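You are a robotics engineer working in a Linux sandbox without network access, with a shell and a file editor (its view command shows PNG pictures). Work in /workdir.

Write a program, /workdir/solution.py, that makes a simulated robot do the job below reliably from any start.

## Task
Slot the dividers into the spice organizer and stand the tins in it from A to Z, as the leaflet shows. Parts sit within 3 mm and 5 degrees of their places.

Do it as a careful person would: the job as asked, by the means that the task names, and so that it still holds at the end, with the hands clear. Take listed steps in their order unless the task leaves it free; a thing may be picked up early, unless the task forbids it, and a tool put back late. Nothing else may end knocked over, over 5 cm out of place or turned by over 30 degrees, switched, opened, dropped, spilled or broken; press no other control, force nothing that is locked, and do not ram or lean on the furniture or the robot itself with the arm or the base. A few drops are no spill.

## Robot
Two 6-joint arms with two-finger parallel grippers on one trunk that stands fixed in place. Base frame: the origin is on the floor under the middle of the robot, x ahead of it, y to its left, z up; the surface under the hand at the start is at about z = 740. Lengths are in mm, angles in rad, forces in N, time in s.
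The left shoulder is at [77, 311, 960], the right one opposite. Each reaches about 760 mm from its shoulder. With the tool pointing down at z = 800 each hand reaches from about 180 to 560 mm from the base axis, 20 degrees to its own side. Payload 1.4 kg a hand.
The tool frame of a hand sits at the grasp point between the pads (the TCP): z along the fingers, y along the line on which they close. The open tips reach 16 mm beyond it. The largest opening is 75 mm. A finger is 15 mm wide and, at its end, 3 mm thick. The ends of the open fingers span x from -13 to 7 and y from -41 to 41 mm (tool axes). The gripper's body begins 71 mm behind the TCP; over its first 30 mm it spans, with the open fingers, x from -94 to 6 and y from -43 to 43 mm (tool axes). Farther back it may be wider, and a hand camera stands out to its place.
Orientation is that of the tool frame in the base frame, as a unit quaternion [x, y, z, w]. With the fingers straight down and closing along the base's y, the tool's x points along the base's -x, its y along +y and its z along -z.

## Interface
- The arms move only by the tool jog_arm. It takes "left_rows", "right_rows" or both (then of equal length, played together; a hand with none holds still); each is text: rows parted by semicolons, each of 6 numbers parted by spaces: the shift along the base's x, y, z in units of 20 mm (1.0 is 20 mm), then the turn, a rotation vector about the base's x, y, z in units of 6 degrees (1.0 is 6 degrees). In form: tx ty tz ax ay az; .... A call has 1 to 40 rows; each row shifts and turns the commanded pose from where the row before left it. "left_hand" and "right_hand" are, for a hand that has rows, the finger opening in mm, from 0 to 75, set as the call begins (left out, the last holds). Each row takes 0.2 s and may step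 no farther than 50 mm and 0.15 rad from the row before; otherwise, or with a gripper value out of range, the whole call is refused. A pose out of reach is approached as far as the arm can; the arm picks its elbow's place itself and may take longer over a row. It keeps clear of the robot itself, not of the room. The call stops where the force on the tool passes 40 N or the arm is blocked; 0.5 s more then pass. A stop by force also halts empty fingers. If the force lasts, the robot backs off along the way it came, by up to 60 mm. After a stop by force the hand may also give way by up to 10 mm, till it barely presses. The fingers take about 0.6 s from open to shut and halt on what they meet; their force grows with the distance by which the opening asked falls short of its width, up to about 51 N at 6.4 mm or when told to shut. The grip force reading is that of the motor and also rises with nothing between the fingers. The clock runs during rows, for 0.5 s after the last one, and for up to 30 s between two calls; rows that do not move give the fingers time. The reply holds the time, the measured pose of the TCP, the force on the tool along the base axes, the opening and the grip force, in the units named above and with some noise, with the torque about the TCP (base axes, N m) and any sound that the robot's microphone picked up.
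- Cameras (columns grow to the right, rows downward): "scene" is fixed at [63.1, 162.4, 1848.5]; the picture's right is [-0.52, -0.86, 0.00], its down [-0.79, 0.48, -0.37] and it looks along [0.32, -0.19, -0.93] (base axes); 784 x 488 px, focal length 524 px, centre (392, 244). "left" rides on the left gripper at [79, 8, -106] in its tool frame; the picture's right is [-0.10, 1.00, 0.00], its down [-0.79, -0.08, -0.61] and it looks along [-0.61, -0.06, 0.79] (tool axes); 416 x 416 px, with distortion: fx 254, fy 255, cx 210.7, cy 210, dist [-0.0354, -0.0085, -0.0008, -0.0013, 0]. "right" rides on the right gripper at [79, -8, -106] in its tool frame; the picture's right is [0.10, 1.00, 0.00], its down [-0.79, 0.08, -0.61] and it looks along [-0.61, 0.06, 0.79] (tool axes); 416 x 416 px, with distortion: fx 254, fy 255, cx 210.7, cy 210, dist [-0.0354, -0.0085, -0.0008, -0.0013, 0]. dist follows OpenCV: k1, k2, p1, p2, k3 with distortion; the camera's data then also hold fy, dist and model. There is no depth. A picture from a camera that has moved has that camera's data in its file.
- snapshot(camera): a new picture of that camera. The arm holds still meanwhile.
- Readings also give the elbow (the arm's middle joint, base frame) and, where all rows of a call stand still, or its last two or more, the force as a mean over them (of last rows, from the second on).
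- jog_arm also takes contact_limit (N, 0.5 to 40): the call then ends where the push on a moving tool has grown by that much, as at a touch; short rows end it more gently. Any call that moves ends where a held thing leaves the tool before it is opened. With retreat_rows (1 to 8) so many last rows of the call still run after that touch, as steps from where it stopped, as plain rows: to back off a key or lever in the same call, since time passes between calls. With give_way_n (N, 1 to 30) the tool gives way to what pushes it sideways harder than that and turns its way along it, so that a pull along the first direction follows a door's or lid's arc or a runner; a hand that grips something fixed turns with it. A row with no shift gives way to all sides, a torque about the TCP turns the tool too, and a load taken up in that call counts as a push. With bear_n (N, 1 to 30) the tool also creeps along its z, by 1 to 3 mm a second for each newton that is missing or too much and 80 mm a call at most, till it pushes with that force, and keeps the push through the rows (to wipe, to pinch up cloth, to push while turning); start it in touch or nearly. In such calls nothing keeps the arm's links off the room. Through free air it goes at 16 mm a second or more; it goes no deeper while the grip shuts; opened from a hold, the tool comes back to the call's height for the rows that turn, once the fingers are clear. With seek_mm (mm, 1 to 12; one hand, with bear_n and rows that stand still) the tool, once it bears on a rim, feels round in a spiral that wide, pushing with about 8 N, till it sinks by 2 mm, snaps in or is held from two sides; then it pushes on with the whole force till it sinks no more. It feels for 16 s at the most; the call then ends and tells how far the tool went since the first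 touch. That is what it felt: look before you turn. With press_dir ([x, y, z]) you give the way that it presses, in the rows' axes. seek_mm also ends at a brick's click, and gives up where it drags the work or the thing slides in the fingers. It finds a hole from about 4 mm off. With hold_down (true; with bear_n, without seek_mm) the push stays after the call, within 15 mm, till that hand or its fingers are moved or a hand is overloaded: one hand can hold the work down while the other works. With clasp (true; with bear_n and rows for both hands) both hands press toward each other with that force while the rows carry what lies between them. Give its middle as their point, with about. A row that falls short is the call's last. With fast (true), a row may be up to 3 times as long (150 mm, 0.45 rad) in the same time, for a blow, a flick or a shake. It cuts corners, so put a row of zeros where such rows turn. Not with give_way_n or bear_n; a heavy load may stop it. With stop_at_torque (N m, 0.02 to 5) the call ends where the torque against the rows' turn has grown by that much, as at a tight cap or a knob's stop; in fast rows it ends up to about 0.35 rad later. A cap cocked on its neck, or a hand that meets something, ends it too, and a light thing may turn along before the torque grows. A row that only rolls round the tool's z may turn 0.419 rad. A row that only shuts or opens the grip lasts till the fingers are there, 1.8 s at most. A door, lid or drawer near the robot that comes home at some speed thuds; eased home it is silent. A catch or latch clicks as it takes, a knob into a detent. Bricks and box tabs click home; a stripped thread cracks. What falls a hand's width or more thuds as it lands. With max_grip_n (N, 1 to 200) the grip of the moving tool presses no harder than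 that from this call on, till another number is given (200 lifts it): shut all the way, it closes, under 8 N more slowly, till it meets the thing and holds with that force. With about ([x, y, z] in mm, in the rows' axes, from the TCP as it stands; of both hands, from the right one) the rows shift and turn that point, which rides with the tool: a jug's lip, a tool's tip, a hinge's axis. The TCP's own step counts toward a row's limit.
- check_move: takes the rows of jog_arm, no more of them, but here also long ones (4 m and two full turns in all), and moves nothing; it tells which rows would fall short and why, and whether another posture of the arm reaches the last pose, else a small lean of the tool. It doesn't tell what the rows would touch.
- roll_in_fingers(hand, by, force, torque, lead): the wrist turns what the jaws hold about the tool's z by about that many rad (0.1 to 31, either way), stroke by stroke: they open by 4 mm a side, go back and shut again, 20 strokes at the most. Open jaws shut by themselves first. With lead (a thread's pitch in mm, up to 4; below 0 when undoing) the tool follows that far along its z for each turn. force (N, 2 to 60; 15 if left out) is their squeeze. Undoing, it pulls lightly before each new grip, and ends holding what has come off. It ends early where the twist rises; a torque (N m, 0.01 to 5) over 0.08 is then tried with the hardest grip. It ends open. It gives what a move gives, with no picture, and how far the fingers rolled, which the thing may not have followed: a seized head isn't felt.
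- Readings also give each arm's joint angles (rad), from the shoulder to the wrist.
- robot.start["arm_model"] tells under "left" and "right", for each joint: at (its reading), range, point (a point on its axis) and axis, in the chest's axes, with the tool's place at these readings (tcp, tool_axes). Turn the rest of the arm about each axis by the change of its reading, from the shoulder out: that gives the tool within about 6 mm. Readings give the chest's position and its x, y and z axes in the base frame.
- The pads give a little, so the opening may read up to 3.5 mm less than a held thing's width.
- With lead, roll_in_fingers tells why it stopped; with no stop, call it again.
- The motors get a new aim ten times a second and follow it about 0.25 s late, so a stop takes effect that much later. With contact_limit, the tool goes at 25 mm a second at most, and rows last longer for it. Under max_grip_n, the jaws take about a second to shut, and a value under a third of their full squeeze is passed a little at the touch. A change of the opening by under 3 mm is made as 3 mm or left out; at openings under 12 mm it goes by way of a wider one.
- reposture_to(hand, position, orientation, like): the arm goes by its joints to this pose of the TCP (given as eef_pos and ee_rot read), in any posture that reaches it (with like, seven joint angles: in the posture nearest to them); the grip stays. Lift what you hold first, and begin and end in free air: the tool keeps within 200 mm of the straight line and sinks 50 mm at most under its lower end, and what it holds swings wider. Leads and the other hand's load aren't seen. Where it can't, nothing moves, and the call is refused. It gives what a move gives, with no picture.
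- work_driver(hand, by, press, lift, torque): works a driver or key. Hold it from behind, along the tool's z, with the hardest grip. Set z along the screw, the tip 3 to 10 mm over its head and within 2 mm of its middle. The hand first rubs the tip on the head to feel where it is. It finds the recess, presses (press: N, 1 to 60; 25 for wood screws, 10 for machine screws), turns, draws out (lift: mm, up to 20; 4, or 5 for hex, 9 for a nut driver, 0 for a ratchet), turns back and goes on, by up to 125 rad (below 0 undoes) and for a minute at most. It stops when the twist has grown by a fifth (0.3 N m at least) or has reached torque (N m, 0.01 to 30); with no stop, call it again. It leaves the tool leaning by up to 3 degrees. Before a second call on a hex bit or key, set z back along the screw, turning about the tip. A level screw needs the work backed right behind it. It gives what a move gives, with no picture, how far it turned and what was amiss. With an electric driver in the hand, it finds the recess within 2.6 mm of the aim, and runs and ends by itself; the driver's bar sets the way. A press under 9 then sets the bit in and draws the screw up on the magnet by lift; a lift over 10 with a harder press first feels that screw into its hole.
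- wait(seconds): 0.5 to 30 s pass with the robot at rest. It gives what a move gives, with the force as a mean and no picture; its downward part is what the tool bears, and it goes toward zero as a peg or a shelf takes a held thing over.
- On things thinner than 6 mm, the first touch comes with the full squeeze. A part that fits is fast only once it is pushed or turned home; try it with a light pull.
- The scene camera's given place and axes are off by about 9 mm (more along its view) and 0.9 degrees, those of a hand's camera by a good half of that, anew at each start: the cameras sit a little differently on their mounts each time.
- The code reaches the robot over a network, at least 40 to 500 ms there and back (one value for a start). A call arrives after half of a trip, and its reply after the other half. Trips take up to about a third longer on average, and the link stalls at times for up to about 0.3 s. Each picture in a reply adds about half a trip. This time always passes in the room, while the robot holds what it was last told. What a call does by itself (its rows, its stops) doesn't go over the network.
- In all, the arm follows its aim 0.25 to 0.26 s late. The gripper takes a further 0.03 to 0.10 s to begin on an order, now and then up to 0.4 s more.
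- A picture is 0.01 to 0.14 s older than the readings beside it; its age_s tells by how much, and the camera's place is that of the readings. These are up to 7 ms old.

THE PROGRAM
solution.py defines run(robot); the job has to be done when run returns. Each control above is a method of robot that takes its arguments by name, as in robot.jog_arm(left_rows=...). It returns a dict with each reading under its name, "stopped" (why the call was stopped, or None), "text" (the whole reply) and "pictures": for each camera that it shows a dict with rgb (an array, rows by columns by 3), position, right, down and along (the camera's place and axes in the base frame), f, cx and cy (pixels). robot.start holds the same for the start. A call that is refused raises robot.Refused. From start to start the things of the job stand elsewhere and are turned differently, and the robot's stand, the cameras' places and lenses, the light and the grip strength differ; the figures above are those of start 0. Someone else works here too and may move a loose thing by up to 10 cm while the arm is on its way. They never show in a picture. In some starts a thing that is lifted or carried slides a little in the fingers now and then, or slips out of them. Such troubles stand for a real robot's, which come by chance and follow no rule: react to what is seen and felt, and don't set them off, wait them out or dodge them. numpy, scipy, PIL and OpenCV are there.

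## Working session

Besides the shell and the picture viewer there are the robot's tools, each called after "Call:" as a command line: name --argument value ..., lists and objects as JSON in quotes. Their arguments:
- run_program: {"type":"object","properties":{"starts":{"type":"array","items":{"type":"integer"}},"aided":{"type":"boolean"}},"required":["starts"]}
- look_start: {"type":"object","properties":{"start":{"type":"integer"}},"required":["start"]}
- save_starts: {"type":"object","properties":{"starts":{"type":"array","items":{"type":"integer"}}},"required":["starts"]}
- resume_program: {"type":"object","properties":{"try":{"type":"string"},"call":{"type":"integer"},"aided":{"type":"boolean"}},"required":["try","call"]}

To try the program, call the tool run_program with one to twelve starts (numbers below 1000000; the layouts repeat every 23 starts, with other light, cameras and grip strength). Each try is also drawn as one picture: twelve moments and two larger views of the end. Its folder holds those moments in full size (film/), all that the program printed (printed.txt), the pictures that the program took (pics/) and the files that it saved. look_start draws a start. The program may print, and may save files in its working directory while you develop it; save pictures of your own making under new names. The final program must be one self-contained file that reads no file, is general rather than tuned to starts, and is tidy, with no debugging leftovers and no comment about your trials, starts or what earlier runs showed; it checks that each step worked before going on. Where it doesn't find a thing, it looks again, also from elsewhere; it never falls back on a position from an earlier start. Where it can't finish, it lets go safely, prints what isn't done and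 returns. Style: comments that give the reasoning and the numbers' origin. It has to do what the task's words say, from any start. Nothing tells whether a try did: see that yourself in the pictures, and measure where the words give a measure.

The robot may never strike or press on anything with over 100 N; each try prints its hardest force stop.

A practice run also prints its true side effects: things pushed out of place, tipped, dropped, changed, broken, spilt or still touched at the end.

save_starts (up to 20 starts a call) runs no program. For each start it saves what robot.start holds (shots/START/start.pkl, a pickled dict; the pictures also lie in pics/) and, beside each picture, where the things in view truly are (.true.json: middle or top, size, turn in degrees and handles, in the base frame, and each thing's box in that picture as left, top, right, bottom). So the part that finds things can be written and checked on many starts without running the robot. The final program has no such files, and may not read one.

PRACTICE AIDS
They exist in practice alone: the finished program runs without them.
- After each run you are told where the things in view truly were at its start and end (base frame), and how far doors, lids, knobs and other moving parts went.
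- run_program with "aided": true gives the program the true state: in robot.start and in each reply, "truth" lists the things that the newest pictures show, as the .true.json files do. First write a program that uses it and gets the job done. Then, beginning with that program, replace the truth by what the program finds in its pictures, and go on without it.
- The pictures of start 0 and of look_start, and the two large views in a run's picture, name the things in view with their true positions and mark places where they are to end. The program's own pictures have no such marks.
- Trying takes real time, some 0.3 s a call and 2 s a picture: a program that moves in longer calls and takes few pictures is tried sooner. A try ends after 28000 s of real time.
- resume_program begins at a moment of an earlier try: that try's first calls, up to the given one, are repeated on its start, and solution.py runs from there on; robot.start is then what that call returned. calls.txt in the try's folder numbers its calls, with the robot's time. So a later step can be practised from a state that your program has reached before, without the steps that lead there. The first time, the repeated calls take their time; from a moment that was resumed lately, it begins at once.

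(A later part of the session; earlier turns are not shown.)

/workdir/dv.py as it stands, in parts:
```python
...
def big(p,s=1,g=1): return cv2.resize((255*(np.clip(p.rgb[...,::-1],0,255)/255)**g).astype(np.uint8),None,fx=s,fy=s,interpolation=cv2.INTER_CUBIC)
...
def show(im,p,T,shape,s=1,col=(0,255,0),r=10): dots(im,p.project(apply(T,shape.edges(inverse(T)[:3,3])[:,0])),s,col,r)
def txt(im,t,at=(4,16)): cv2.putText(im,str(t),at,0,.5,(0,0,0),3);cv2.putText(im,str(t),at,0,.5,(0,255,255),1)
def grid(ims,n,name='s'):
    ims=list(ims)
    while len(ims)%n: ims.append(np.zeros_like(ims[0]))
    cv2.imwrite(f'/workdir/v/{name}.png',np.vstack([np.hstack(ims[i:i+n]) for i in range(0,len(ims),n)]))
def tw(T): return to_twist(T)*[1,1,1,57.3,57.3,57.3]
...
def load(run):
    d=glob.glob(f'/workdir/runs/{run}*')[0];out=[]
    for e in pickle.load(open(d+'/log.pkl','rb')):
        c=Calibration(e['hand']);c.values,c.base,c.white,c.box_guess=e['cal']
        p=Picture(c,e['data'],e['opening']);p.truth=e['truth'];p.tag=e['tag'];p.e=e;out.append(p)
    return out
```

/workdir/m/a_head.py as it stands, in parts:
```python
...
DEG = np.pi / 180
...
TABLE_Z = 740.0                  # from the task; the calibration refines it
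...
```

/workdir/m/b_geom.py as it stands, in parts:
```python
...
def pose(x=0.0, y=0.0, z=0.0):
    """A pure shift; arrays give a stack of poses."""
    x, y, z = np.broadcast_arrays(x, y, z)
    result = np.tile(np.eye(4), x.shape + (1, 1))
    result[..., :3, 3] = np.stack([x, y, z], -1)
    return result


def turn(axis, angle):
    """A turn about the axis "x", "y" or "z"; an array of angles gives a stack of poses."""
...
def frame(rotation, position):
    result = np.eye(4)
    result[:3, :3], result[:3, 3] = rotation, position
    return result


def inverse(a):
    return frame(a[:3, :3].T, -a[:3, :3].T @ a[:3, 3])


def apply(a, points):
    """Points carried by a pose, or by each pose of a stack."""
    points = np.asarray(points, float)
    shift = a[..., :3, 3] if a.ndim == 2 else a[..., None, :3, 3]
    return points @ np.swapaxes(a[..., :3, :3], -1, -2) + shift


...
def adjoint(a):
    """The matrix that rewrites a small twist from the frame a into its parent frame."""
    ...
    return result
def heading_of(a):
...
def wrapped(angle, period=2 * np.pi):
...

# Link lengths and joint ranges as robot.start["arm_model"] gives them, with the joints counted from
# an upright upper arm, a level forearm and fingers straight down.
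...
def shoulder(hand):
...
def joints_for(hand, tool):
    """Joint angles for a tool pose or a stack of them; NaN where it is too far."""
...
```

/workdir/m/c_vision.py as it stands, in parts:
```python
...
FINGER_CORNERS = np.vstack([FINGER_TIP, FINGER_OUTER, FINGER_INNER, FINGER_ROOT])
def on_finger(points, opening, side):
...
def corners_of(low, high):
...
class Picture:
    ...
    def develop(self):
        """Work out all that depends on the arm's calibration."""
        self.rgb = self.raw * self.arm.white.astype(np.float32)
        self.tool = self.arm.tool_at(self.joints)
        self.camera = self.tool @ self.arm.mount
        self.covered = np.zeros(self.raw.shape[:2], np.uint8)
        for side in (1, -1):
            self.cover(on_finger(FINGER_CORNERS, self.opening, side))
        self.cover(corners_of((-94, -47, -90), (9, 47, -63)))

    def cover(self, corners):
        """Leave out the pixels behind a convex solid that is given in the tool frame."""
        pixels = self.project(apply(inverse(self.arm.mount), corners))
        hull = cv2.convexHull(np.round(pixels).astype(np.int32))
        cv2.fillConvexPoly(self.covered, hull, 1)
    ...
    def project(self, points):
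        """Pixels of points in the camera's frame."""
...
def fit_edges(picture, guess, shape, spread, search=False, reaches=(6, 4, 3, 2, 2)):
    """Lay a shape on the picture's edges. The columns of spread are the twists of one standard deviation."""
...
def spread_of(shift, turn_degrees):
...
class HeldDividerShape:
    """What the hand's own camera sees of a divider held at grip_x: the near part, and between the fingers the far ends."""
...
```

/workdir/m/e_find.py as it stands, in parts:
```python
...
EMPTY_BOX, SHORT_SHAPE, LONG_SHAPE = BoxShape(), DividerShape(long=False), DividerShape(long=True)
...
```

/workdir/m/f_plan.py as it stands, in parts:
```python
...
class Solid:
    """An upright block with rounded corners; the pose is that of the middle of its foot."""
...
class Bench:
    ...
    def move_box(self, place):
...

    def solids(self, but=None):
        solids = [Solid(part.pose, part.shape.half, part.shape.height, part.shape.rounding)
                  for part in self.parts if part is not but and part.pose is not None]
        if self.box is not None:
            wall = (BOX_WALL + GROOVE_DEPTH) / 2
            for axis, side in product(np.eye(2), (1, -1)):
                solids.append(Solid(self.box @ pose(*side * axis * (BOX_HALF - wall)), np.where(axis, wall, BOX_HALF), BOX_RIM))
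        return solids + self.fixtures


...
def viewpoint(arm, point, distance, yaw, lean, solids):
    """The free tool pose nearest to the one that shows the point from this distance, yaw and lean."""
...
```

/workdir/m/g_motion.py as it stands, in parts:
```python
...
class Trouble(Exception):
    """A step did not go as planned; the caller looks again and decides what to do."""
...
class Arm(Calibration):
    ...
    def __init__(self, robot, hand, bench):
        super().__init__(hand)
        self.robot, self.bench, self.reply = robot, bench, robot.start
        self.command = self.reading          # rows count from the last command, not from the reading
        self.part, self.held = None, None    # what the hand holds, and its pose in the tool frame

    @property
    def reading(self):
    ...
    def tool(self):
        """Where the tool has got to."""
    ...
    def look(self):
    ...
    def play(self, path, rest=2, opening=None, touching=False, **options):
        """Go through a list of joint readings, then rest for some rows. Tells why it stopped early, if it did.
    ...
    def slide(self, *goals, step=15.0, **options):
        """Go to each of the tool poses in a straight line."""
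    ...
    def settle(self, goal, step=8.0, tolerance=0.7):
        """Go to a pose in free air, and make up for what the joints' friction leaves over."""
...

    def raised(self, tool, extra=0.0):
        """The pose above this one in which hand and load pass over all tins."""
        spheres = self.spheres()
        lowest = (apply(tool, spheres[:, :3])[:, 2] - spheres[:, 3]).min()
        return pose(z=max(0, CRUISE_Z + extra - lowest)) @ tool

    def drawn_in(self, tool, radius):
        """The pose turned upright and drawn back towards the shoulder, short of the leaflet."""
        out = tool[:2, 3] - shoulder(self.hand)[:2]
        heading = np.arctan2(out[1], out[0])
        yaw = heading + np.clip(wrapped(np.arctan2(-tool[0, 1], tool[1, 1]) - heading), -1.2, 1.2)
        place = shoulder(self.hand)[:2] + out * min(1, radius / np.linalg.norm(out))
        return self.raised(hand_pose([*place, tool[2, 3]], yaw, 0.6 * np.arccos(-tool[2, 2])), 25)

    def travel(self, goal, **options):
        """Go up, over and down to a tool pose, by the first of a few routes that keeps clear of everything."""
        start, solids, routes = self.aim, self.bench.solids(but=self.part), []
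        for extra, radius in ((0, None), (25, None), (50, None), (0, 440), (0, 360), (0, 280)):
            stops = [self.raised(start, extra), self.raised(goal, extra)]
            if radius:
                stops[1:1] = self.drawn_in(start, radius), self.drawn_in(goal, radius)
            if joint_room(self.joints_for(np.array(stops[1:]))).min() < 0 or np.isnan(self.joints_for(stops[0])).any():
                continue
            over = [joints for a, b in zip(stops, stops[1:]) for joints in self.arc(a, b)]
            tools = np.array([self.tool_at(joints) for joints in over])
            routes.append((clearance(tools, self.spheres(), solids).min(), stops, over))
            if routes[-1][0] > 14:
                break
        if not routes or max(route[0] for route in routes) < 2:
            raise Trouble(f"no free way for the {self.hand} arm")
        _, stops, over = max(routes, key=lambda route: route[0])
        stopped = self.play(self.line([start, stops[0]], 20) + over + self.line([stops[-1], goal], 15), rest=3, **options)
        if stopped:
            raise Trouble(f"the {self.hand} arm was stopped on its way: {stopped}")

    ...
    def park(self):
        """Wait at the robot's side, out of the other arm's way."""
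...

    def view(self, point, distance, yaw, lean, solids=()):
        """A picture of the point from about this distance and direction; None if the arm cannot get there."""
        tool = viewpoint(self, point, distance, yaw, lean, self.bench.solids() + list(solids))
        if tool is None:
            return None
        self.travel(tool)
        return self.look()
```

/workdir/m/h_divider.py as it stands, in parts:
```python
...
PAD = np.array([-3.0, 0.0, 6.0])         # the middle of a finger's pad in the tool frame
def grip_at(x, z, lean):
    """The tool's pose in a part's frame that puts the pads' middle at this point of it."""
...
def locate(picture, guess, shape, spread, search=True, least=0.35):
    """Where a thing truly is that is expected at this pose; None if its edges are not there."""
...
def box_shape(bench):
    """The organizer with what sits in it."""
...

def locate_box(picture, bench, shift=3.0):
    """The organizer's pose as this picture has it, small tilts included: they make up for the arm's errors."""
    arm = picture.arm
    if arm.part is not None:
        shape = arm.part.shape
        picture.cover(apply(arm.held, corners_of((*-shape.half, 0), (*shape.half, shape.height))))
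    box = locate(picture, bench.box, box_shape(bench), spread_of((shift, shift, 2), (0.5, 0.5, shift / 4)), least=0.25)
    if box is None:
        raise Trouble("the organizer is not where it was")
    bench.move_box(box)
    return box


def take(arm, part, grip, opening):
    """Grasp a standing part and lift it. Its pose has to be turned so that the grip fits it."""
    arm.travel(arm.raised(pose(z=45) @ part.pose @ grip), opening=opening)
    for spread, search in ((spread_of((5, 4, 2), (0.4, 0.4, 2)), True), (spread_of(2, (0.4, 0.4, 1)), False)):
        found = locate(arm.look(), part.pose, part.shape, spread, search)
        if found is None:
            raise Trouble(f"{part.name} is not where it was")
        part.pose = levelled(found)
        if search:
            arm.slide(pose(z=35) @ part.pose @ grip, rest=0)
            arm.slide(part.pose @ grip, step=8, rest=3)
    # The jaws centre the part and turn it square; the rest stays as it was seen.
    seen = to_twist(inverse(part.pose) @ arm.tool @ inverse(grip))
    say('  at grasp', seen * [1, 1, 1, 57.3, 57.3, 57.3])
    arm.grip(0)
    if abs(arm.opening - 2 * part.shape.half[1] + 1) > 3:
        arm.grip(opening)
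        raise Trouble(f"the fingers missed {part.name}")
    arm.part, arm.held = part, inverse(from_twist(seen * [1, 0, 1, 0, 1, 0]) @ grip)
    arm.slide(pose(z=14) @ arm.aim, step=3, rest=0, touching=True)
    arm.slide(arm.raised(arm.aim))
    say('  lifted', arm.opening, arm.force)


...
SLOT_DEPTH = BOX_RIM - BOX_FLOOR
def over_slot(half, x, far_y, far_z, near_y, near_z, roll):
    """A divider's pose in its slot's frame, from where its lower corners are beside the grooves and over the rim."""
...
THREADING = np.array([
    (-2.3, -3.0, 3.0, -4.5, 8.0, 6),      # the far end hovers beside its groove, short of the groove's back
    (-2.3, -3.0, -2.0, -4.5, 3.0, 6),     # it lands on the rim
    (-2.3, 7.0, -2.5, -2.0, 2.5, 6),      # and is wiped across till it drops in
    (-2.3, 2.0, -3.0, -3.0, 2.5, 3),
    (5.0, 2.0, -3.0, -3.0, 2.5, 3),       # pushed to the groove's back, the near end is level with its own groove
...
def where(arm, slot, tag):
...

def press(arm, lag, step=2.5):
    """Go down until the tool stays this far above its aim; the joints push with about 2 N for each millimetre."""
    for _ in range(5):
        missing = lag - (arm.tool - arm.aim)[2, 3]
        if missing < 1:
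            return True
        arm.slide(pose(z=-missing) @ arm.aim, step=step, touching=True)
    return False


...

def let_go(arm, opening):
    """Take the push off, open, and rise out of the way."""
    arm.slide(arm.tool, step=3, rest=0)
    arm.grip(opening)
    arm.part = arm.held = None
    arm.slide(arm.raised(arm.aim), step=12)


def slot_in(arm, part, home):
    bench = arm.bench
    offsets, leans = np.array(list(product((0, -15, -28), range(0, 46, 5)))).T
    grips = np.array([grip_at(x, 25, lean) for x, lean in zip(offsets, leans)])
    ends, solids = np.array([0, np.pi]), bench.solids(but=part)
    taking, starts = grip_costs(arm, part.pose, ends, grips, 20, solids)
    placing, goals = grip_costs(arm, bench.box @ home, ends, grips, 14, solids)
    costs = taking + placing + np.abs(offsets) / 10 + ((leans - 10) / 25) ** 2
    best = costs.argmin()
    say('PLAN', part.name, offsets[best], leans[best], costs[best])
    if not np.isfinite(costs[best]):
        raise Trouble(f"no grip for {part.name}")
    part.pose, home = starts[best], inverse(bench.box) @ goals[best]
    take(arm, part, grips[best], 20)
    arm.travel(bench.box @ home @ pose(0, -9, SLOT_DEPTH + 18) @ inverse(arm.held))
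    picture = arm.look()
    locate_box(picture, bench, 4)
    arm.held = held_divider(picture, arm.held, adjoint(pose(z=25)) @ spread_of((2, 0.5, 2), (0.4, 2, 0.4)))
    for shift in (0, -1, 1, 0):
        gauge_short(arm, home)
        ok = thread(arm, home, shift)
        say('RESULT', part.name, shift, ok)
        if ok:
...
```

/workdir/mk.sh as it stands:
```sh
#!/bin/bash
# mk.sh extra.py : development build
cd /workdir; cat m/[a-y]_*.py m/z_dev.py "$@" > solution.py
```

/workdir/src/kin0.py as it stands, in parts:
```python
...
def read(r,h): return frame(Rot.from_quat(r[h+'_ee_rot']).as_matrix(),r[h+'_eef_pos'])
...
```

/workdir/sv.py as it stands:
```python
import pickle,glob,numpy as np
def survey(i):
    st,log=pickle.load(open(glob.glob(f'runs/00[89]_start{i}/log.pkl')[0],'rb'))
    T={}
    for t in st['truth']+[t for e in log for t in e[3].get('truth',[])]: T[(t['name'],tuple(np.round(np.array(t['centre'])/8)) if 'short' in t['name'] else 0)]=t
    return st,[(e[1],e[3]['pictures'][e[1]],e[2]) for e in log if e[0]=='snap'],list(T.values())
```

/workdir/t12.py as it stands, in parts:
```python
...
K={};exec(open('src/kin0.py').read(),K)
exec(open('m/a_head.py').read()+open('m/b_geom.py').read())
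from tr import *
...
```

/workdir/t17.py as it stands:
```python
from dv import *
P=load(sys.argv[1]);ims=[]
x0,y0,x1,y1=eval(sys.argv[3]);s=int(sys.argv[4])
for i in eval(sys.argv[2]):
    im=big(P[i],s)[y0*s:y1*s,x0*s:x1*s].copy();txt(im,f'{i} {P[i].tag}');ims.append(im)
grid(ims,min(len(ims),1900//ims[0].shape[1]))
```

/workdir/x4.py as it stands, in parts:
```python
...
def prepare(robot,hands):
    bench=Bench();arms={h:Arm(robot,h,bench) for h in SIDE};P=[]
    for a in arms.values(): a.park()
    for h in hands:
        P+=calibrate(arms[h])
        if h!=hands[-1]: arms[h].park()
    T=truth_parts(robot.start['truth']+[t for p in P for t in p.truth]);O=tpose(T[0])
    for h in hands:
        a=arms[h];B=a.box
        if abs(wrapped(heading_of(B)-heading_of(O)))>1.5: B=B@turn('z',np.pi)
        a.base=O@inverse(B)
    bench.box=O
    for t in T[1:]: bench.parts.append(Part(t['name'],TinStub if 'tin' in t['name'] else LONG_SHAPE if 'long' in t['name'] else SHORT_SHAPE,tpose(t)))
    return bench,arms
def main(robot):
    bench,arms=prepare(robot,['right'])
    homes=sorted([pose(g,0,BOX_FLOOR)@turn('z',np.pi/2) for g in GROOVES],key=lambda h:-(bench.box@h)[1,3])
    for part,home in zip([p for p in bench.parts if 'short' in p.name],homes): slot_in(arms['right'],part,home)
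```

```bash
cd /workdir && cat runs/019*/log.txt | head -70; grep -E "RESULT|PLAN|TROUBLE" runs/019*/log.txt; cat runs/019*/printed.txt | tail
```

```text
cal True 0.5818185195110459
cal True 0.5497947646312218
cal True 0.5998440701261765
cal True 0.478337522843149
cal True 0.6109751689294683
PLAN short divider 0 5 0.6966713482793029
   fit DividerShape 11 0.4 70 [2.47 0.74 0.65 0.3  0.01 0.78]
   fit DividerShape 12 0.42 73 [-1.45  0.64  1.2  -0.06  0.02  0.08]
  at grasp [ 1.16 -0.43 -1.65 -0.16 -0.03  0.07]
  lifted 4.4 [-0.2 -0.1 -1.4]
   fit BoxShape 13 0.62 248 [ 1.38  0.41 -0.1   0.56 -0.23  0.16]
   held 13 0.58 53 [ 2.39  0.09  2.13 -0.07 -4.16 -0.02] vs old [ 2.39  0.09  2.13 -0.07 -4.16 -0.02]
   touch far [-1.77 -8.37 -4.63] near [-1.77 -8.27 -3.93] roll -0.0 F [1.26 0.3  8.4 ]
   fit BoxShape 14 0.6 216 [-0.49 -0.26 -0.9   0.6  -0.11 -0.04]
   held 14 0.4 36 [-2.06 -0.22  0.02  0.13  0.   -0.13] vs old [-2.05 -0.22  4.11  0.13  0.21 -0.13]
   fit BoxShape 15 0.6 234 [ 0.64 -0.27  0.06  0.71 -0.16  0.03]
   start far [-3.45 -2.41  2.51] near [-3.34 -3.66  7.26] roll -5.8 F [ 2.54  1.21 -0.77]
   1 far [-2.43 -3.47 -0.07] near [-2.28 -4.65  5.63] roll -6.1 F [-1.29  0.31  1.68]
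   2 far [-0.24  1.55 -1.89] near [ 0.14 -5.92  3.46] roll -7.0 F [ 3.67 -0.29  2.25]
   3 far [ 0.27 -0.25 -3.93] near [ 0.47 -5.05  0.64] roll -3.8 F [7.34 2.87 1.18]
   4 far [ 2.2  -1.36 -2.94] near [ 2.48 -5.9   3.44] roll -3.9 F [-5.29 -2.59  0.54]
   5 far [ 1.81 -1.6  -4.3 ] near [ 1.96 -6.   -0.25] roll -3.5 F [2.79 0.67 4.13]
   6 far [ 1.53 -1.33 -4.85] near [ 1.65  2.21 -1.01] roll -3.6 F [-3.96 -2.5   1.16]
   7 far [ 1.48 -1.71 -6.71] near [ 1.51  0.33 -5.53] roll -2.0 F [ 2.24  1.87 -0.78]
   8 far [ 1.33 -1.45 -8.43] near [ 1.34 -0.62 -8.35] roll -0.5 F [2.07 2.2  0.82]
   depth 16 far [  0.88  -1.91 -12.3 ] near [  0.89  -1.08 -12.23] roll -0.5 F [2.46 0.83 8.33]
RESULT short divider 0 False
   touch far [ 2.46 -3.95  5.57] near [ 2.47 -4.27  4.06] roll 1.4 F [ 1.87  1.52 -0.6 ]
   fit BoxShape 17 0.6 205 [-1.33 -2.25  0.23  0.6  -0.09 -0.42]
   held 17 0.56 52 [ 2.97  0.21  0.02 -0.02  0.01 -0.18] vs old [ 2.89  0.12 -3.81 -0.02  1.25 -0.2 ]
   fit BoxShape 18 0.61 238 [ 2.33  0.62  0.64  0.68 -0.19  0.27]
   start far [-2.97 -2.54  3.26] near [-2.86 -3.75  8.  ] roll -5.8 F [-0.19 -0.58  0.1 ]
   1 far [-4.23 -4.13 -1.44] near [-4.07 -5.06  4.45] roll -6.1 F [-0.01  0.61  0.2 ]
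   2 far [-4.95  6.71 -3.67] near [-4.47 -1.94  2.18] roll -6.0 F [ 0.27  1.07 -0.  ]
   3 far [-4.48  1.38 -4.86] near [-4.16 -3.93  1.65] roll -3.3 F [-1.02 -1.36 -0.51]
   4 far [ 0.2   0.62 -3.98] near [ 0.56 -4.45  3.45] roll -3.3 F [-4.37 -0.72  0.05]
   5 far [-0.67  0.18 -6.43] near [-0.52 -4.29 -2.66] roll -3.2 F [3.51 1.06 0.14]
   6 far [-1.17 -0.84 -6.44] near [-0.93  5.36 -2.48] roll -3.3 F [1.56 0.97 0.62]
   7 far [-0.54  0.88 -4.18] near [-0.49  4.13 -2.9 ] roll -0.9 F [5.33 2.   3.86]
   8 far [-0.58  1.85 -4.97] near [-0.57  3.14 -4.13] roll 0.8 F [5.31 2.71 6.95]
   depth 16 far [-1.08  2.77 -9.59] near [-1.07  4.05 -8.54] roll 0.9 F [ 1.29  0.01 10.22]
RESULT short divider -1 False
   touch far [-0.75 -9.55 -5.75] near [-0.75 -9.51 -6.02] roll 0.2 F [-0.34 -0.86  2.7 ]
   fit BoxShape 20 0.61 215 [-1.35 -0.58 -0.37  0.56 -0.19 -0.25]
   held 20 0.39 35 [-2.88 -0.3  -0.01  0.04  0.   -0.  ] vs old [-2.8  -0.28  6.51  0.05  0.7  -0.  ]
   fit BoxShape 21 0.61 234 [ 1.42 -0.13 -0.02  0.58 -0.17  0.25]
   start far [-2.1  -2.91  3.09] near [-1.96 -4.23  8.54] roll -5.9 F [-2.67 -0.89 -0.72]
   1 far [-2.25 -3.52  0.65] near [-2.12 -4.84  5.87] roll -5.9 F [-0.69  1.43  0.39]
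   2 far [-1.99  1.49 -1.21] near [-1.59 -6.07  4.56] roll -7.0 F [-4.   -4.02  2.07]
   3 far [-0.29 -0.94 -2.74] near [-0.08 -5.93  2.08] roll -3.9 F [4.66 2.71 1.84]
   4 far [ 1.14 -1.44 -2.97] near [ 1.47 -6.16  4.32] roll -3.8 F [-5.88 -3.12  1.55]
   5 far [ 1.09 -0.21 -3.43] near [ 1.22 -4.62 -0.09] roll -3.2 F [4.74 1.88 1.74]
   6 far [ 1.19 -1.22 -4.09] near [ 1.32  2.8  -0.47] roll -3.6 F [-8.3  -5.06  0.53]
   7 far [ 0.97 -0.64 -2.44] near [ 0.99  1.54 -2.22] roll -1.3 F [4.11 1.89 3.64]
   8 far [ 0.59 -0.56 -3.18] near [ 0.6   0.83 -3.37] roll 0.1 F [4.58 0.81 9.84]
   depth 16 far [ 0.12 -0.33 -5.41] near [ 0.13  0.6  -5.84] roll 0.2 F [ 1.43 -0.   17.72]
RESULT short divider 1 False
   touch far [ 2.33 -3.87 -0.66] near [ 2.34 -4.08 -2.32] roll 1.1 F [0.29 1.17 2.1 ]
   fit BoxShape 23 0.65 210 [-1.77 -0.66 -0.04  0.52 -0.13 -0.46]
   held 23 0.4 37 [ 1.28 -0.17  0.    0.11  0.01 -0.05] vs old [ 1.33 -0.13  2.26  0.12  1.33 -0.07]
   fit BoxShape 24 0.6 225 [-0.06  0.52  0.31  0.68 -0.06  0.07]
   start far [-1.84 -2.91  4.36] near [-1.74 -3.81  9.02] roll -5.9 F [-0.92 -0.77 -0.11]
   1 far [-3.02 -2.4   0.06] near [-2.91 -3.98  4.75] roll -5.9 F [0.02 0.2  0.6 ]
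   2 far [-2.73  2.55 -1.69] near [-2.28 -5.94  3.73] roll -6.7 F [ 0.61 -2.01 -0.49]
   3 far [-2.73  0.36 -3.42] near [-2.41 -5.58  2.67] roll -3.7 F [1.16 1.04 0.41]
   4 far [ 0.97 -0.18 -2.44] near [ 1.31 -5.41  4.57] roll -3.8 F [-5.83 -1.65  1.13]
   5 far [ 0.24  1.24 -2.76] near [ 0.42 -3.93  0.98] roll -3.2 F [4.4  1.96 4.05]
   6 far [ 1.01  0.75 -3.35] near [ 1.1   3.71 -0.05] roll -3.0 F [ 2.7  -0.01  2.73]
   7 far [ 0.86  0.28 -1.59] near [ 0.89  2.54 -1.  ] roll -0.9 F [3.44 1.8  5.64]
   8 far [ 0.72  0.91 -1.69] near [ 0.73  1.91 -2.85] roll 0.4 F [3.16 1.54 9.14]
PLAN short divider 0 5 0.6966713482793029
RESULT short divider 0 False
RESULT short divider -1 False
RESULT short divider 1 False
RESULT short divider 0 False
TROUBLE short divider does not go in
```

```bash
cd /workdir && cat runs/016*/log.txt | cut -c1-220; ls runs/019*; sed -n 40,62p runs/019*/calls.txt | cut -c1-200
```

```text
still (0, 0, 0) [0.  0.  0.1] [-0.   -0.    0.11] [ 0.7  0.8 -0.9] 
still (0, 0, 0) [0.1 0.  0.1] [ 0.12 -0.11  0.13] [0.7 0.  0.2] 
still (0, 0, 0) [0.1 0.  0.2] [ 0.12 -0.11  0.13] [ 1.2  0.8 -1. ] 
 [0.05, 0.16, 0.04]
left_moment: [-0.01, -0.01, 0.0]
left_gripper_width: 75.0
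left_finger_force: 0.1
left_joint angles: [-0.785, 0.086, 0.0, 1.777, 1.279, 1.571, 0.0]
left_elbow: [90.0, 329.9, 1223.0]
right_eef_pos: [415.1, -140.8, 830.3]
right_ee_rot: [-0.074, 0.996, 0.005, 0.039]
right_force: [1.2, 0.8, -1.0]
right_mean force: [0.55, 0.56, -1.01]
right_moment: [0.01, -0.01, 0.01]
right_gripper_width: 4.4
right_finger_force: 51.1
right_joint angles: [0.4, 0.653, 0.0, 1.552, 0.862, 1.588, 0.251]
right_elbow: [226.2, -230.0, 1170.0]
right joints allow a turn about the tool's z of: [1.745, -2.269]
chest position: [0.0, 0.1, 960.0]
chest axes: [[1.0, 0.0, 0.0], [0.0, 1.0, 0.0], [0.0, 0.0, 1.0]]
up (0, 0, 10) [-0.3 -0.7  0. ] [-0.   -0.    0.11] [-0.1  0.9 -1.4] 
down (0, 0, 3) [ 0.  -0.3  2.7] [ 0.12 -0.11  0.13] [-0.6  0.4  1.7] 
up (0, 0, 10) [-0.1 -0.5  0.2] [-0.   -0.    0.11] [1.9 1.4 0. ] 
down (0, 0, 3) [ 0.2 -0.2  1.5] [ 0.12 -0.11  0.13] [-0.2  0.8  0.4] 
far (-40, -40, 80) [ 1.6 -0.7  0.7] [-0.22 -0.25  0.11] [-0.1  0.7 -0.3] 
back (0, 0, 3) [ 0.4 -1.1  1.6] [-0.01 -0.01  0.35] [-1.9 -1.9  0.4] 
far (-40, -40, 80) [1.1 0.2 0.8] [-0.21 -0.25 -0.01] [ 1.8  0.5 -0.3] 
back (0, 0, 3) [-0.6 -1.3  1.1] [-0.01 -0.01  0.35] [-2.6 -0.8 -0.3] 
far (-40, -40, 80) [ 1.4 -1.   0. ] [-0.21 -0.25 -0.01] [2.7 1.1 0.1] 
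back (0, 0, 3) [-0.5 -1.6  0.1] [-0.01 -0.01  0.35] [-2.4 -1.5  0. ] 
press (0, 0, -11) [-0. -1.  5.] [-0.01 -0.01  0.35] [-0.9 -0.2  8.2] 
back (0, 0, 3) [ 1.2 -0.9  0. ] [ 0.   -0.12  0.24] [-0.7 -1.  -0.9] 
press (0, 0, -11) [ 0.9 -0.7  5.1] [ 0.   -0.12  0.24] [1.5 0.1 8.5] 
back (0, 0, 3) [ 0.4 -0.8 -0.6] [-0.01 -0.01  0.24] [ 0.2 -0.7 -1.6] 
press (0, 0, -11) [ 0.2 -1.1  4.9] [ 0.   -0.12  0.24] [1.2 0.7 8.4] 
back (0, 0, 3) [ 0.2 -1.  -0.3] [-0.01 -0.01  0.24] [ 0.6 -0.4 -1.1] 
press (0, 0, -10) [ 0.3 -1.   3.9] [ 0.   -0.12  0.24] [1.  1.1 6.5] 
side (4, 0, -10) [-2.7 -1.7  4.4] [-0.15  0.45  0.11] [-3.  -1.9  5.4] 
side (0, 0, -10) [ 0.9 -1.6  4. ] [-0.   -0.    0.11] [1.4 0.6 7.2] 
back (0, 0, 3) [-0.2 -2.  -0.2] [ 0.12 -0.11  0.13] [ 1.3  0.7 -1.2] 
press (0, 0, -10) [ 0.9 -1.7  3.7] [ 0.14 -0.34  0.13] [2.  1.7 5.8] 
side (4, 0, -10) [-2.  -1.9  3.9] [-0.13  0.22 -0.  ] [-3.6 -0.8  7.6] 
side (0, 0, -10) [ 1.3 -1.1  3.8] [ 0.11 -0.11  0.24] [ 0.3 -0.1  7.4] 
back (0, 0, 3) [ 1.6 -0.7 -1.7] [ 0.11 -0.11  0.24] [ 0.8 -0.1 -1.7] 
press (0, 0, -10) [ 0.4 -0.8  4. ] [ 0.11 -0.11  0.24] [-0.8 -0.9  6.9] 
side (4, 0, -10) [-2.4 -1.5  4.2] [-0.14  0.33  0.11] [-3.6 -1.3  7.6] 
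side (0, 0, -10) [ 1.  -0.7  3.7] [ 0.11 -0.11  0.24] [ 1.5 -0.8  8.1] 
back (0, 0, 3) [ 0.6 -1.5 -1. ] [ 0.12 -0.11  0.13] [ 0.7 -0.5 -1.3] 
calls.txt
film
film.png
log.pkl
log.txt
pics
printed.txt
solution.py
40 82.2 s jog_arm
41 83.7 s jog_arm
42 83.8 s snapshot
43 85.3 s jog_arm
44 86.5 s jog_arm
45 87.8 s jog_arm
46 89.2 s jog_arm
47 91.4 s jog_arm
48 92.9 s jog_arm
49 94.7 s jog_arm
50 96.1 s jog_arm
51 98.6 s jog_arm
52 100.0 s jog_arm
53 101.2 s jog_arm
54 102.8 s jog_arm
55 103.0 s snapshot
56 105.2 s jog_arm
57 106.7 s jog_arm
58 107.9 s jog_arm
59 108.0 s snapshot
60 109.7 s jog_arm
61 111.4 s jog_arm
62 111.5 s snapshot
```

```bash
cd /workdir && python t17.py 019 'range(12,24)' 130,0,290,260 2
```

```text
(no output)
```

View /workdir/v/s.png

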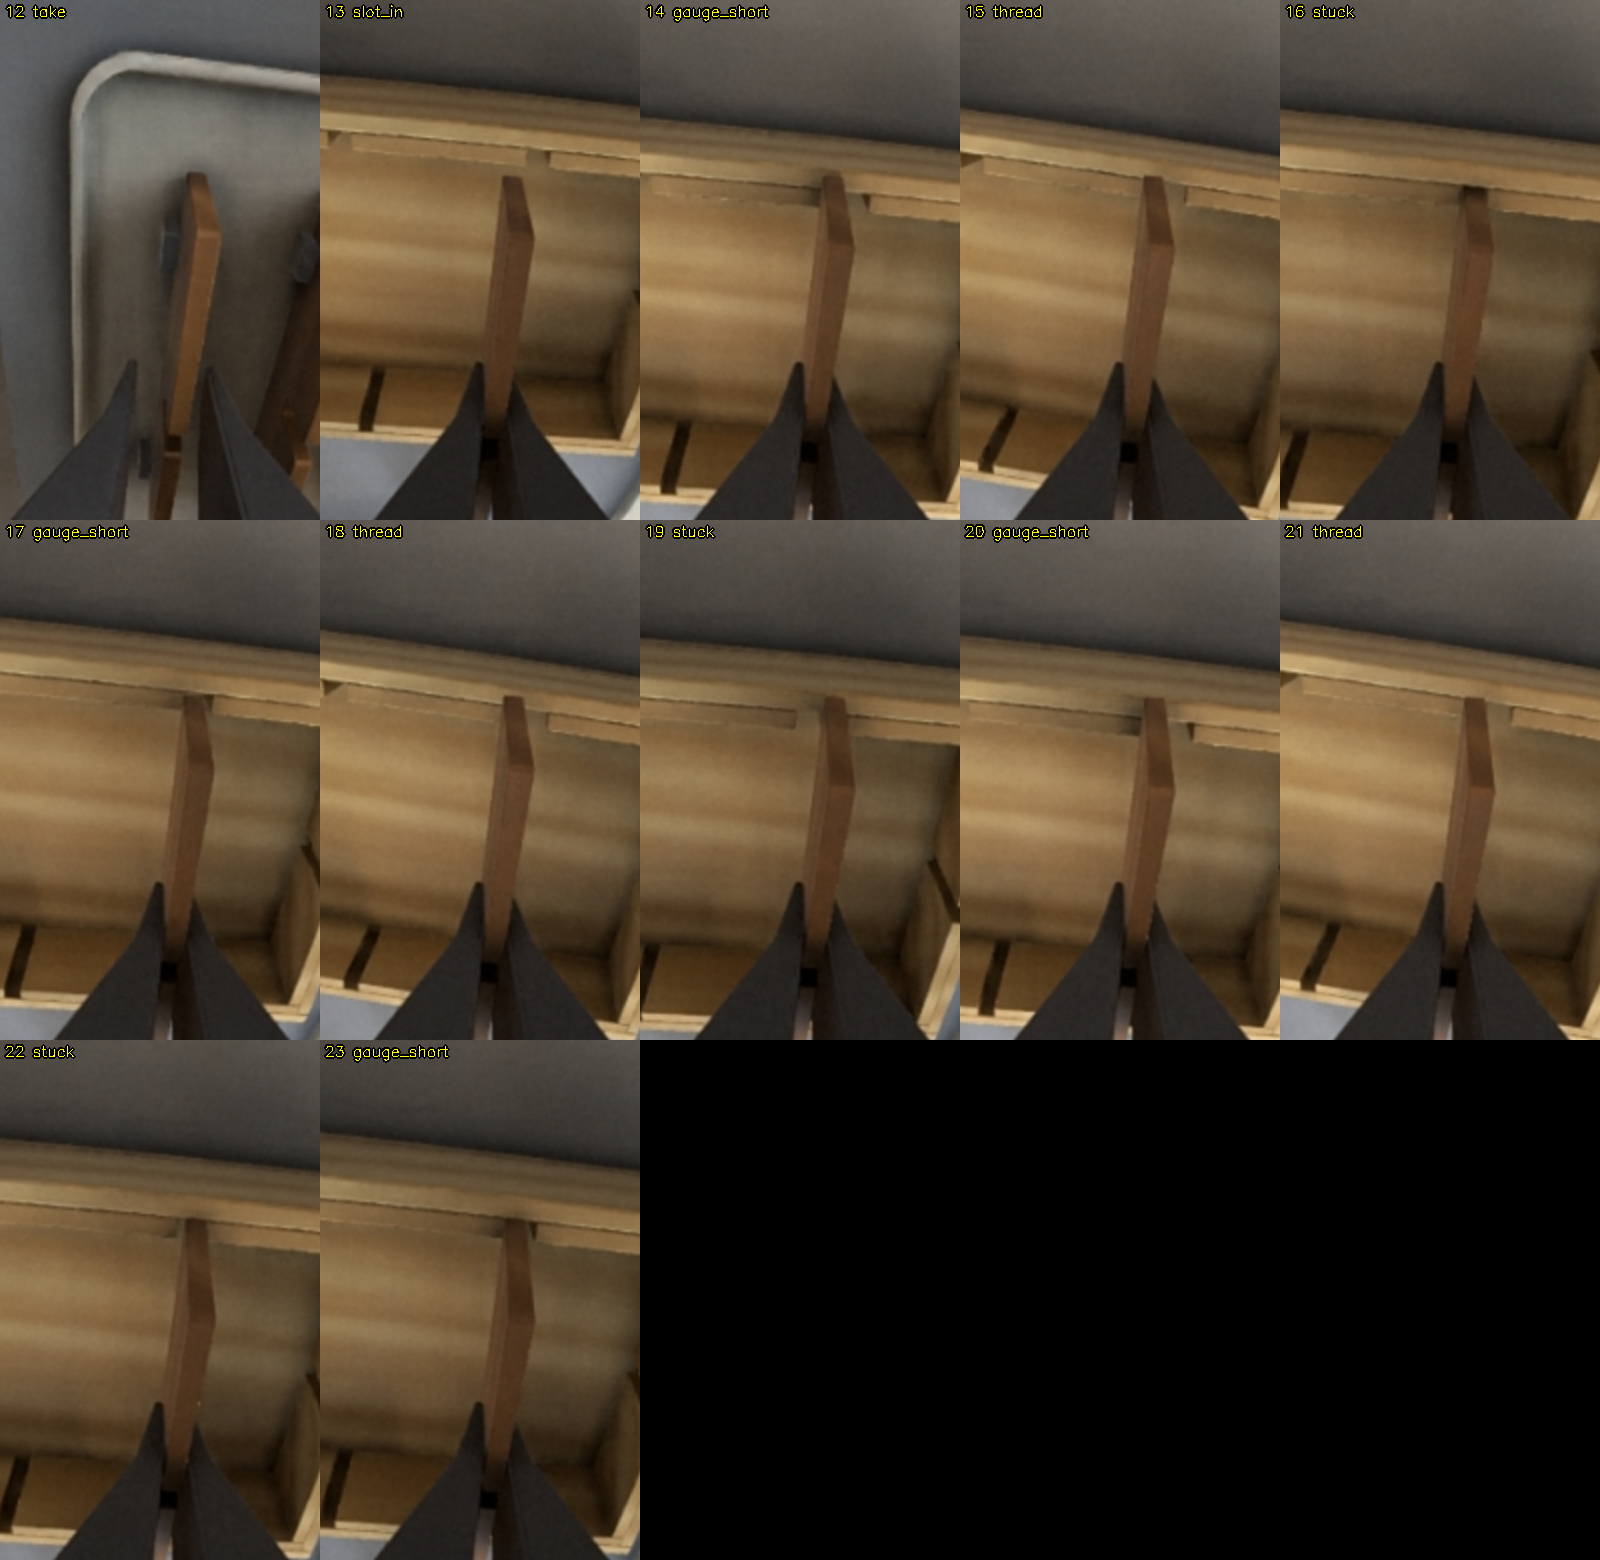

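```bash
cd /workdir && cat > t20.py <<'E'
from dv import *
P=load(sys.argv[1]);ims=[];s=4
def say(*a): print(*a)
for i in eval(sys.argv[2]):
    p=P[i];im=big(p,s,.7)
    H=P[i+1].e['held'];
    if H is not None:
        show(im,p,inverse(p.arm.mount)@H,HeldDividerShape(SHORT_SHAPE,0),s,(0,255,0),16)
    f=fit_edges(p,inverse(p.camera)@P[i+1].e['box'],EMPTY_BOX,spread_of(2,.6),search=True)
    show(im,p,f.pose,EMPTY_BOX,s,(255,255,0),16)
    if H is not None: print(i,tw(inverse(p.camera@f.pose)@p.tool@H),tw(H@grip_at(0,25,5)))
    im=im[40*s:270*s,140*s:270*s].copy();txt(im,f'{i} {p.tag}');ims.append(im)
grid(ims,len(ims))
E
python t20.py 019 '(12,14,16)'
```

```text
12 [-277.86  145.74    5.22   -0.05   -0.21  171.96] [ 0.99  0.   -1.75  0.    0.03  0.  ]
14 [102.81   4.94  48.99   0.1   -0.12 -90.22] [ 2.53 -0.15 -7.67 -0.05 -3.92  0.16]
16 [110.04   1.31  36.99  -0.34   0.44 -89.92] [ 2.53 -0.15 -7.67 -0.05 -3.92  0.16]
```

View /workdir/v/s.png

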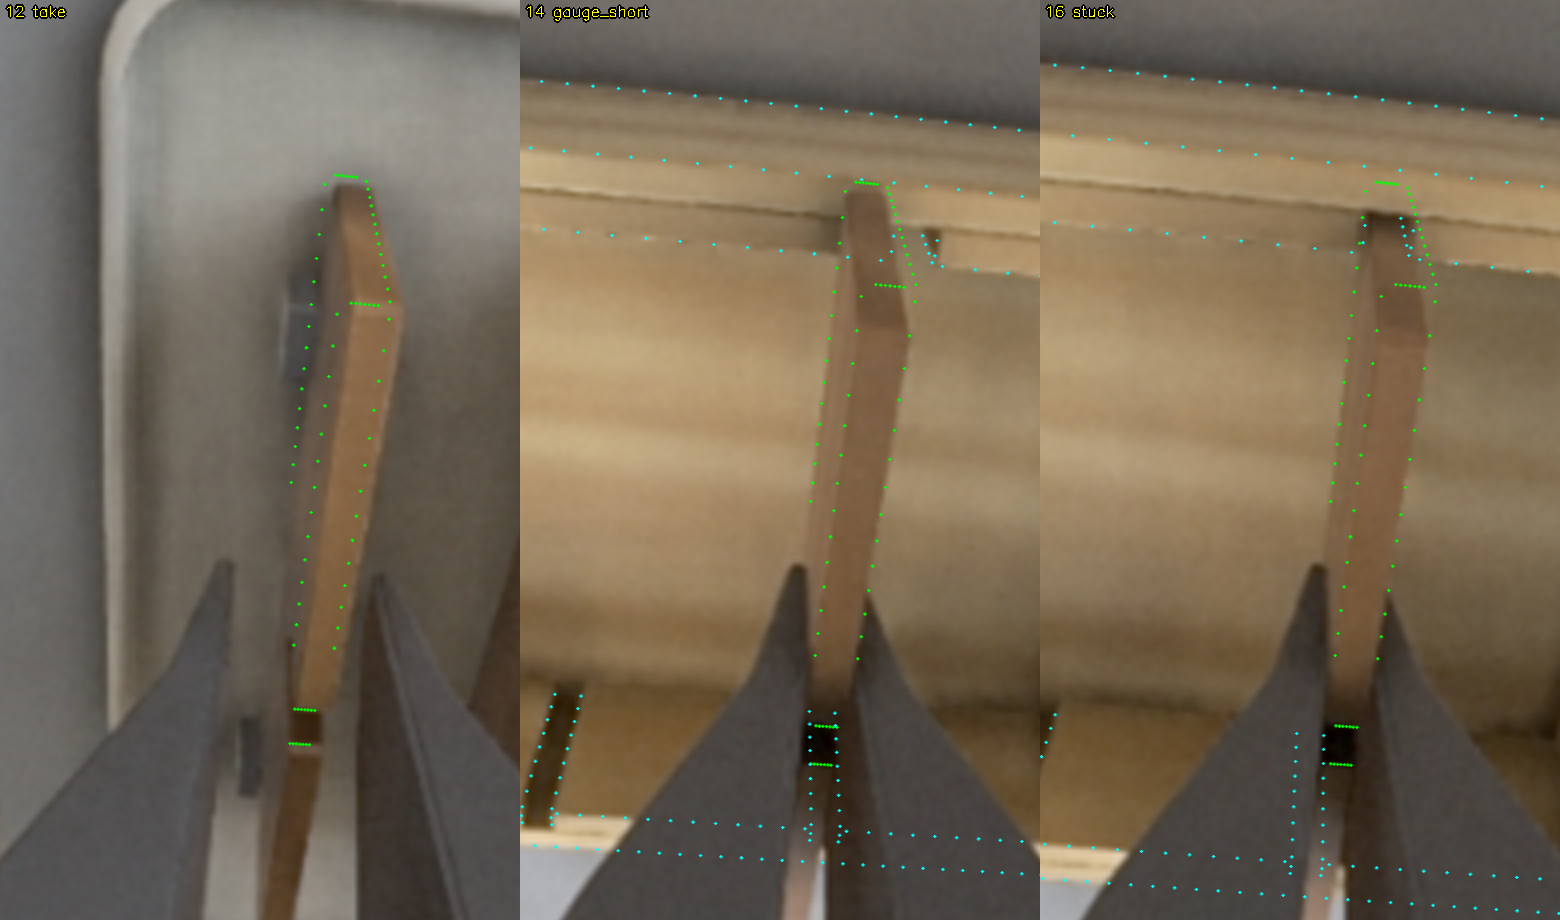

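```bash
cd /workdir && python - <<'E'
s=open('m/g_motion.py').read()
s=s.replace('''        self.part, self.held = None, None    # what the hand holds, and its pose in the tool frame
''','''        self.part, self.held = None, None    # what the hand holds, and its pose in the tool frame
        self.other = None                    # the other arm
''')
s=s.replace('''    def raised(self, tool, extra=0.0):''','''    def obstacles(self, but=None):
        """What stands on the table, and an endlessly tall block round the other hand and its load."""
        tool, spheres = self.other.tool, self.other.spheres()
        upright = pose(*tool[:2, 3], TABLE_Z) @ turn("z", yaw_of(tool))
        centres = apply(inverse(upright) @ tool, spheres[:, :3])[:, :2]
        low, high = (centres - spheres[:, 3:]).min(0), (centres + spheres[:, 3:]).max(0)
        hand = Solid(upright @ pose(*(low + high) / 2), (high - low) / 2, np.inf, 30.0)
        return self.bench.solids(but=(but, self.part, self.other.part)) + [hand]

    def raised(self, tool, extra=0.0):''')
s=s.replace("np.arctan2(-tool[0, 1], tool[1, 1])","yaw_of(tool)")
s=s.replace("self.aim, self.bench.solids(but=self.part), []","self.aim, self.obstacles(), []")
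s=s.replace("def view(self, point, distance, yaw, lean, solids=()):","def view(self, point, distance, yaw, lean):").replace("self.bench.solids() + list(solids))","self.obstacles())")
open('m/g_motion.py','w').write(s)
s=open('m/b_geom.py').read()
s=s.replace('''# Link lengths and joint''','''def yaw_of(tool):
    return np.arctan2(-tool[0, 1], tool[1, 1])


# Link lengths and joint''')
open('m/b_geom.py','w').write(s)
s=open('m/f_plan.py').read()
s=s.replace("def solids(self, but=None):","def solids(self, but=()):").replace("part is not but and","part not in but and")
open('m/f_plan.py','w').write(s)
s=open('m/c_vision.py').read()
s=s.replace('''        for side in (1, -1):
            self.cover(on_finger(FINGER_CORNERS, self.opening, side))
        self.cover(corners_of((-94, -47, -90), (9, 47, -63)))

    def cover(self, corners):
        """Leave out the pixels behind a convex solid that is given in the tool frame."""
        pixels = self.project(apply(inverse(self.arm.mount), corners))
''','''        self.cover_hand(self.tool, self.opening)

    def cover_hand(self, tool, opening):
        for side in (1, -1):
            self.cover(tool, on_finger(FINGER_CORNERS, opening, side))
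        self.cover(tool, corners_of((-94, -47, -90), (9, 47, -63)))

    def cover(self, place, corners):
        """Leave out the pixels behind a convex solid with these corners in its own frame."""
        pixels = self.project(apply(inverse(self.camera) @ place, corners))
''')
open('m/c_vision.py','w').write(s)

s=open('m/h_divider.py').read()
a=s.index('def locate_box(');b=s.index('def take(')
s=s[:a]+'''def locate_box(picture, bench, shift=3.0):
    """The organizer's pose as this picture has it, small tilts included: they make up for the arm's errors."""
    box = locate(picture, bench.box, box_shape(bench), spread_of((shift, shift, 2), (0.5, 0.5, shift / 4)), least=0.25)
    if box is None:
        raise Trouble("the organizer is not where it was")
    return box


def look_past_load(arm):
    """A picture in which what the hand holds is left out."""
    picture, shape = arm.look(), arm.part.shape
    picture.cover(picture.tool @ arm.held, corners_of((*-shape.half, 0), (*shape.half, shape.height)))
    return picture


'''+s[b:]
a=s.index('def press(');b=s.index('def let_go(')
s=s[:a]+'''def gauge(arm, home, doubt):
    """Measure how the divider sits in the fingers, and return its slot's pose.

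    The hand's own camera looks along the divider and tells only where it is sideways. The other hand's
    camera looks at its face and tells the rest. Both see the organizer, which ties them together.
    """
    own, side = look_past_load(arm), arm.other.look()
    box = locate_box(own, arm.bench)
    arm.bench.move_box(box)
    side.cover_hand(own.tool, arm.opening)
    across = locate_box(side, arm.bench) @ inverse(box)
    spread = adjoint(pose(*apply(inverse(arm.held), PAD))) @ spread_of((doubt, 0.2, doubt), (0.1, doubt, 0.05))
    found = locate(side, across @ own.tool @ arm.held, arm.part.shape, spread)
    if found is None:
        raise Trouble(f"{arm.part.name} is not in the fingers")
    arm.held = inverse(across @ own.tool) @ found
    own.covered[:] = 0
    shape = HeldDividerShape(arm.part.shape, apply(inverse(arm.held), PAD)[0])
    found = locate(own, own.tool @ arm.held, shape, spread_of((0.2, 0.4, 0.2), (0.3, 0.1, 0.3)), search=False, least=0.2)
    if found is not None:
        arm.held = inverse(own.tool) @ found
    return box @ home


def spy(arm, home, slot, tag):
    where(arm, slot, tag)
    if SPY:
        side = arm.other.look(f'spy {tag}')
        side.cover_hand(arm.tool, arm.opening)
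        global say
        keep, say = say, lambda *a: None
        box = locate_box(side, arm.bench)
        guess = box @ home @ inverse(slot) @ arm.tool @ arm.held
        found = locate(side, guess, arm.part.shape, spread_of((2, 1, 2), (0.5, 2, 0.5)), least=0)
        say = keep
        half = arm.part.shape.half[0]
        e = apply(inverse(box @ home) @ found, [[half, 0, 0], [-half, 0, 0]]) - [[half, 0, SLOT_DEPTH], [-half, 0, SLOT_DEPTH]]
        say('        seen', e[0], e[1])


def thread(arm, home, slot, shift):
    """One attempt to get both ends into their grooves and the divider down on the floor."""
    half = arm.part.shape.half[0]
    stops = THREADING + np.array([shift, 0, 0, 0, 0, 0])
    arm.slide(slot @ pose(z=2) @ over_slot(half, *stops[0]) @ inverse(arm.held), step=4)
    slot = gauge(arm, home, 0.7)
    arm.settle(slot @ over_slot(half, *stops[0]) @ inverse(arm.held), step=2)
    spy(arm, home, slot, 'start')
    for k, (a, b) in enumerate(zip(stops, stops[1:])):
        rows = np.linspace(a, b, int(np.abs(b - a).max() / 1.3) + 2)[1:]
        arm.play([arm.joints_for(slot @ over_slot(half, *row) @ inverse(arm.held)) for row in rows], rest=0, touching=True)
        spy(arm, home, slot, k + 1)
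    for depth in (16, 28, SLOT_DEPTH + 5):
        arm.slide(slot @ pose(z=SLOT_DEPTH - depth) @ inverse(arm.held), step=3, touching=True)
        where(arm, slot, f'depth {depth}')
        height = (inverse(slot) @ arm.tool @ arm.held)[2, 3]
        if height > max(SLOT_DEPTH - depth, 0) + 3.5:
            spy(arm, home, slot, 'stuck')
            arm.slide(slot @ pose(z=SLOT_DEPTH + 15) @ inverse(arm.held), step=5)
            return False
    return True


'''+s[b:]
a=s.index("    arm.travel(bench.box @ home @ pose(0, -9")
s=s[:a]+'''    slot = bench.box @ home
    arm.travel(slot @ pose(z=SLOT_DEPTH + 18) @ inverse(arm.held))
    middle = slot[:3, 3] + [0, 0, SLOT_DEPTH + 10]
    outward = np.arctan2(*(middle - shoulder(arm.other.hand))[1::-1])
    facing = outward + wrapped(heading_of(slot) + np.pi / 2 - outward, np.pi)
    tool = viewpoint(arm.other, middle, 170 + 1.2 * part.shape.half[0], facing, 30 * DEG, arm.other.obstacles())
    say('watch', yaw_of(tool) / DEG, facing / DEG, np.linalg.norm((tool @ arm.other.mount)[:3, 3] - middle))
    arm.other.travel(tool)
    for shift in (0, -1, 1, 0):
        ok = thread(arm, home, gauge(arm, home, 3), shift)
        say('RESULT', part.name, shift, ok)
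        if ok:
            break
    else:
        raise Trouble(f"{part.name} does not go in")
    let_go(arm, 14)
    part.home = home
    bench.move_box(bench.box)
'''
s=s.replace("bench.solids(but=part)","bench.solids(but=[part])")
open('m/h_divider.py','w').write(s)
s=open('x4.py').read()
s=s.replace("    for a in arms.values(): a.park()","    arms['left'].other,arms['right'].other=arms['right'],arms['left']\n    for a in arms.values(): a.park()").replace("prepare(robot,['right'])","prepare(robot,['left','right'])")
s=s.replace("def main(robot):\n    bench,arms=prepare(robot,['left','right'])","def main(robot):\n    bench,arms=prepare(robot,['left','right'])")
s='SPY=True\n'+s
open('x4.py','w').write(s)
E
./mk.sh x4.py
```

```text
(no output)
```

Call:
run_program --starts '[0]' --aided true

```text
start 0: the program ran to its end; ended at 138 s after 58 calls; force stops 0; side effects: spices short0 is still touched; picture: runs/020_start0/film.png
truly, at the start (base frame, mm): spice organizer middle [408.0, -143.0, 764.0], turned 99.0 degrees; short divider middle [307.0, -440.0, 764.0], turned -90.0 degrees; short divider middle [343.0, -440.0, 764.0], turned -90.0 degrees; short divider middle [379.0, -440.0, 764.0], turned -90.0 degrees; short divider middle [415.0, -440.0, 764.0], turned -90.0 degrees; short divider middle [451.0, -440.0, 764.0], turned -90.0 degrees; long divider middle [449.0, -548.0, 764.0], turned 0.0 degrees; anise tin middle [682.0, 105.0, 775.0], turned 100.0 degrees; basil tin middle [567.0, 232.0, 779.0], turned -173.0 degrees; chili tin middle [563.0, -414.0, 779.0], turned 144.0 degrees; dill tin middle [417.0, 188.0, 779.0], turned 39.0 degrees; fennel tin middle [564.0, -478.0, 779.0], turned -171.0 degrees; ginger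 tin middle [312.0, 164.0, 779.0], turned -142.0 degrees; mace tin middle [572.0, -181.0, 775.0], turned -56.0 degrees; nutmeg tin middle [584.0, -336.0, 775.0], turned 97.0 degrees; oregano tin middle [566.0, 397.0, 775.0], turned 159.0 degrees
truly, at the end (base frame, mm): spice organizer middle [408.0, -143.0, 764.0], turned 99.0 degrees; short divider middle [392.0, -34.0, 827.0], turned 8.0 degrees; short divider middle [343.0, -440.0, 764.0], turned -90.0 degrees; short divider middle [379.0, -440.0, 764.0], turned -90.0 degrees; short divider middle [415.0, -440.0, 764.0], turned -90.0 degrees; short divider middle [451.0, -440.0, 764.0], turned -90.0 degrees; long divider middle [449.0, -548.0, 764.0], turned 0.0 degrees; anise tin middle [682.0, 105.0, 775.0], turned 100.0 degrees; basil tin middle [567.0, 232.0, 779.0], turned -173.0 degrees; chili tin middle [563.0, -414.0, 779.0], turned 144.0 degrees; dill tin middle [417.0, 188.0, 779.0], turned 39.0 degrees; fennel tin middle [564.0, -478.0, 779.0], turned -171.0 degrees; ginger tin middle [312.0, 164.0, 779.0], turned -142.0 degrees; mace tin middle [572.0, -181.0, 775.0], turned -56.0 degrees; nutmeg tin middle [584.0, -336.0, 775.0], turned 97.0 degrees; oregano tin middle [566.0, 397.0, 775.0], turned 159.0 degrees
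```

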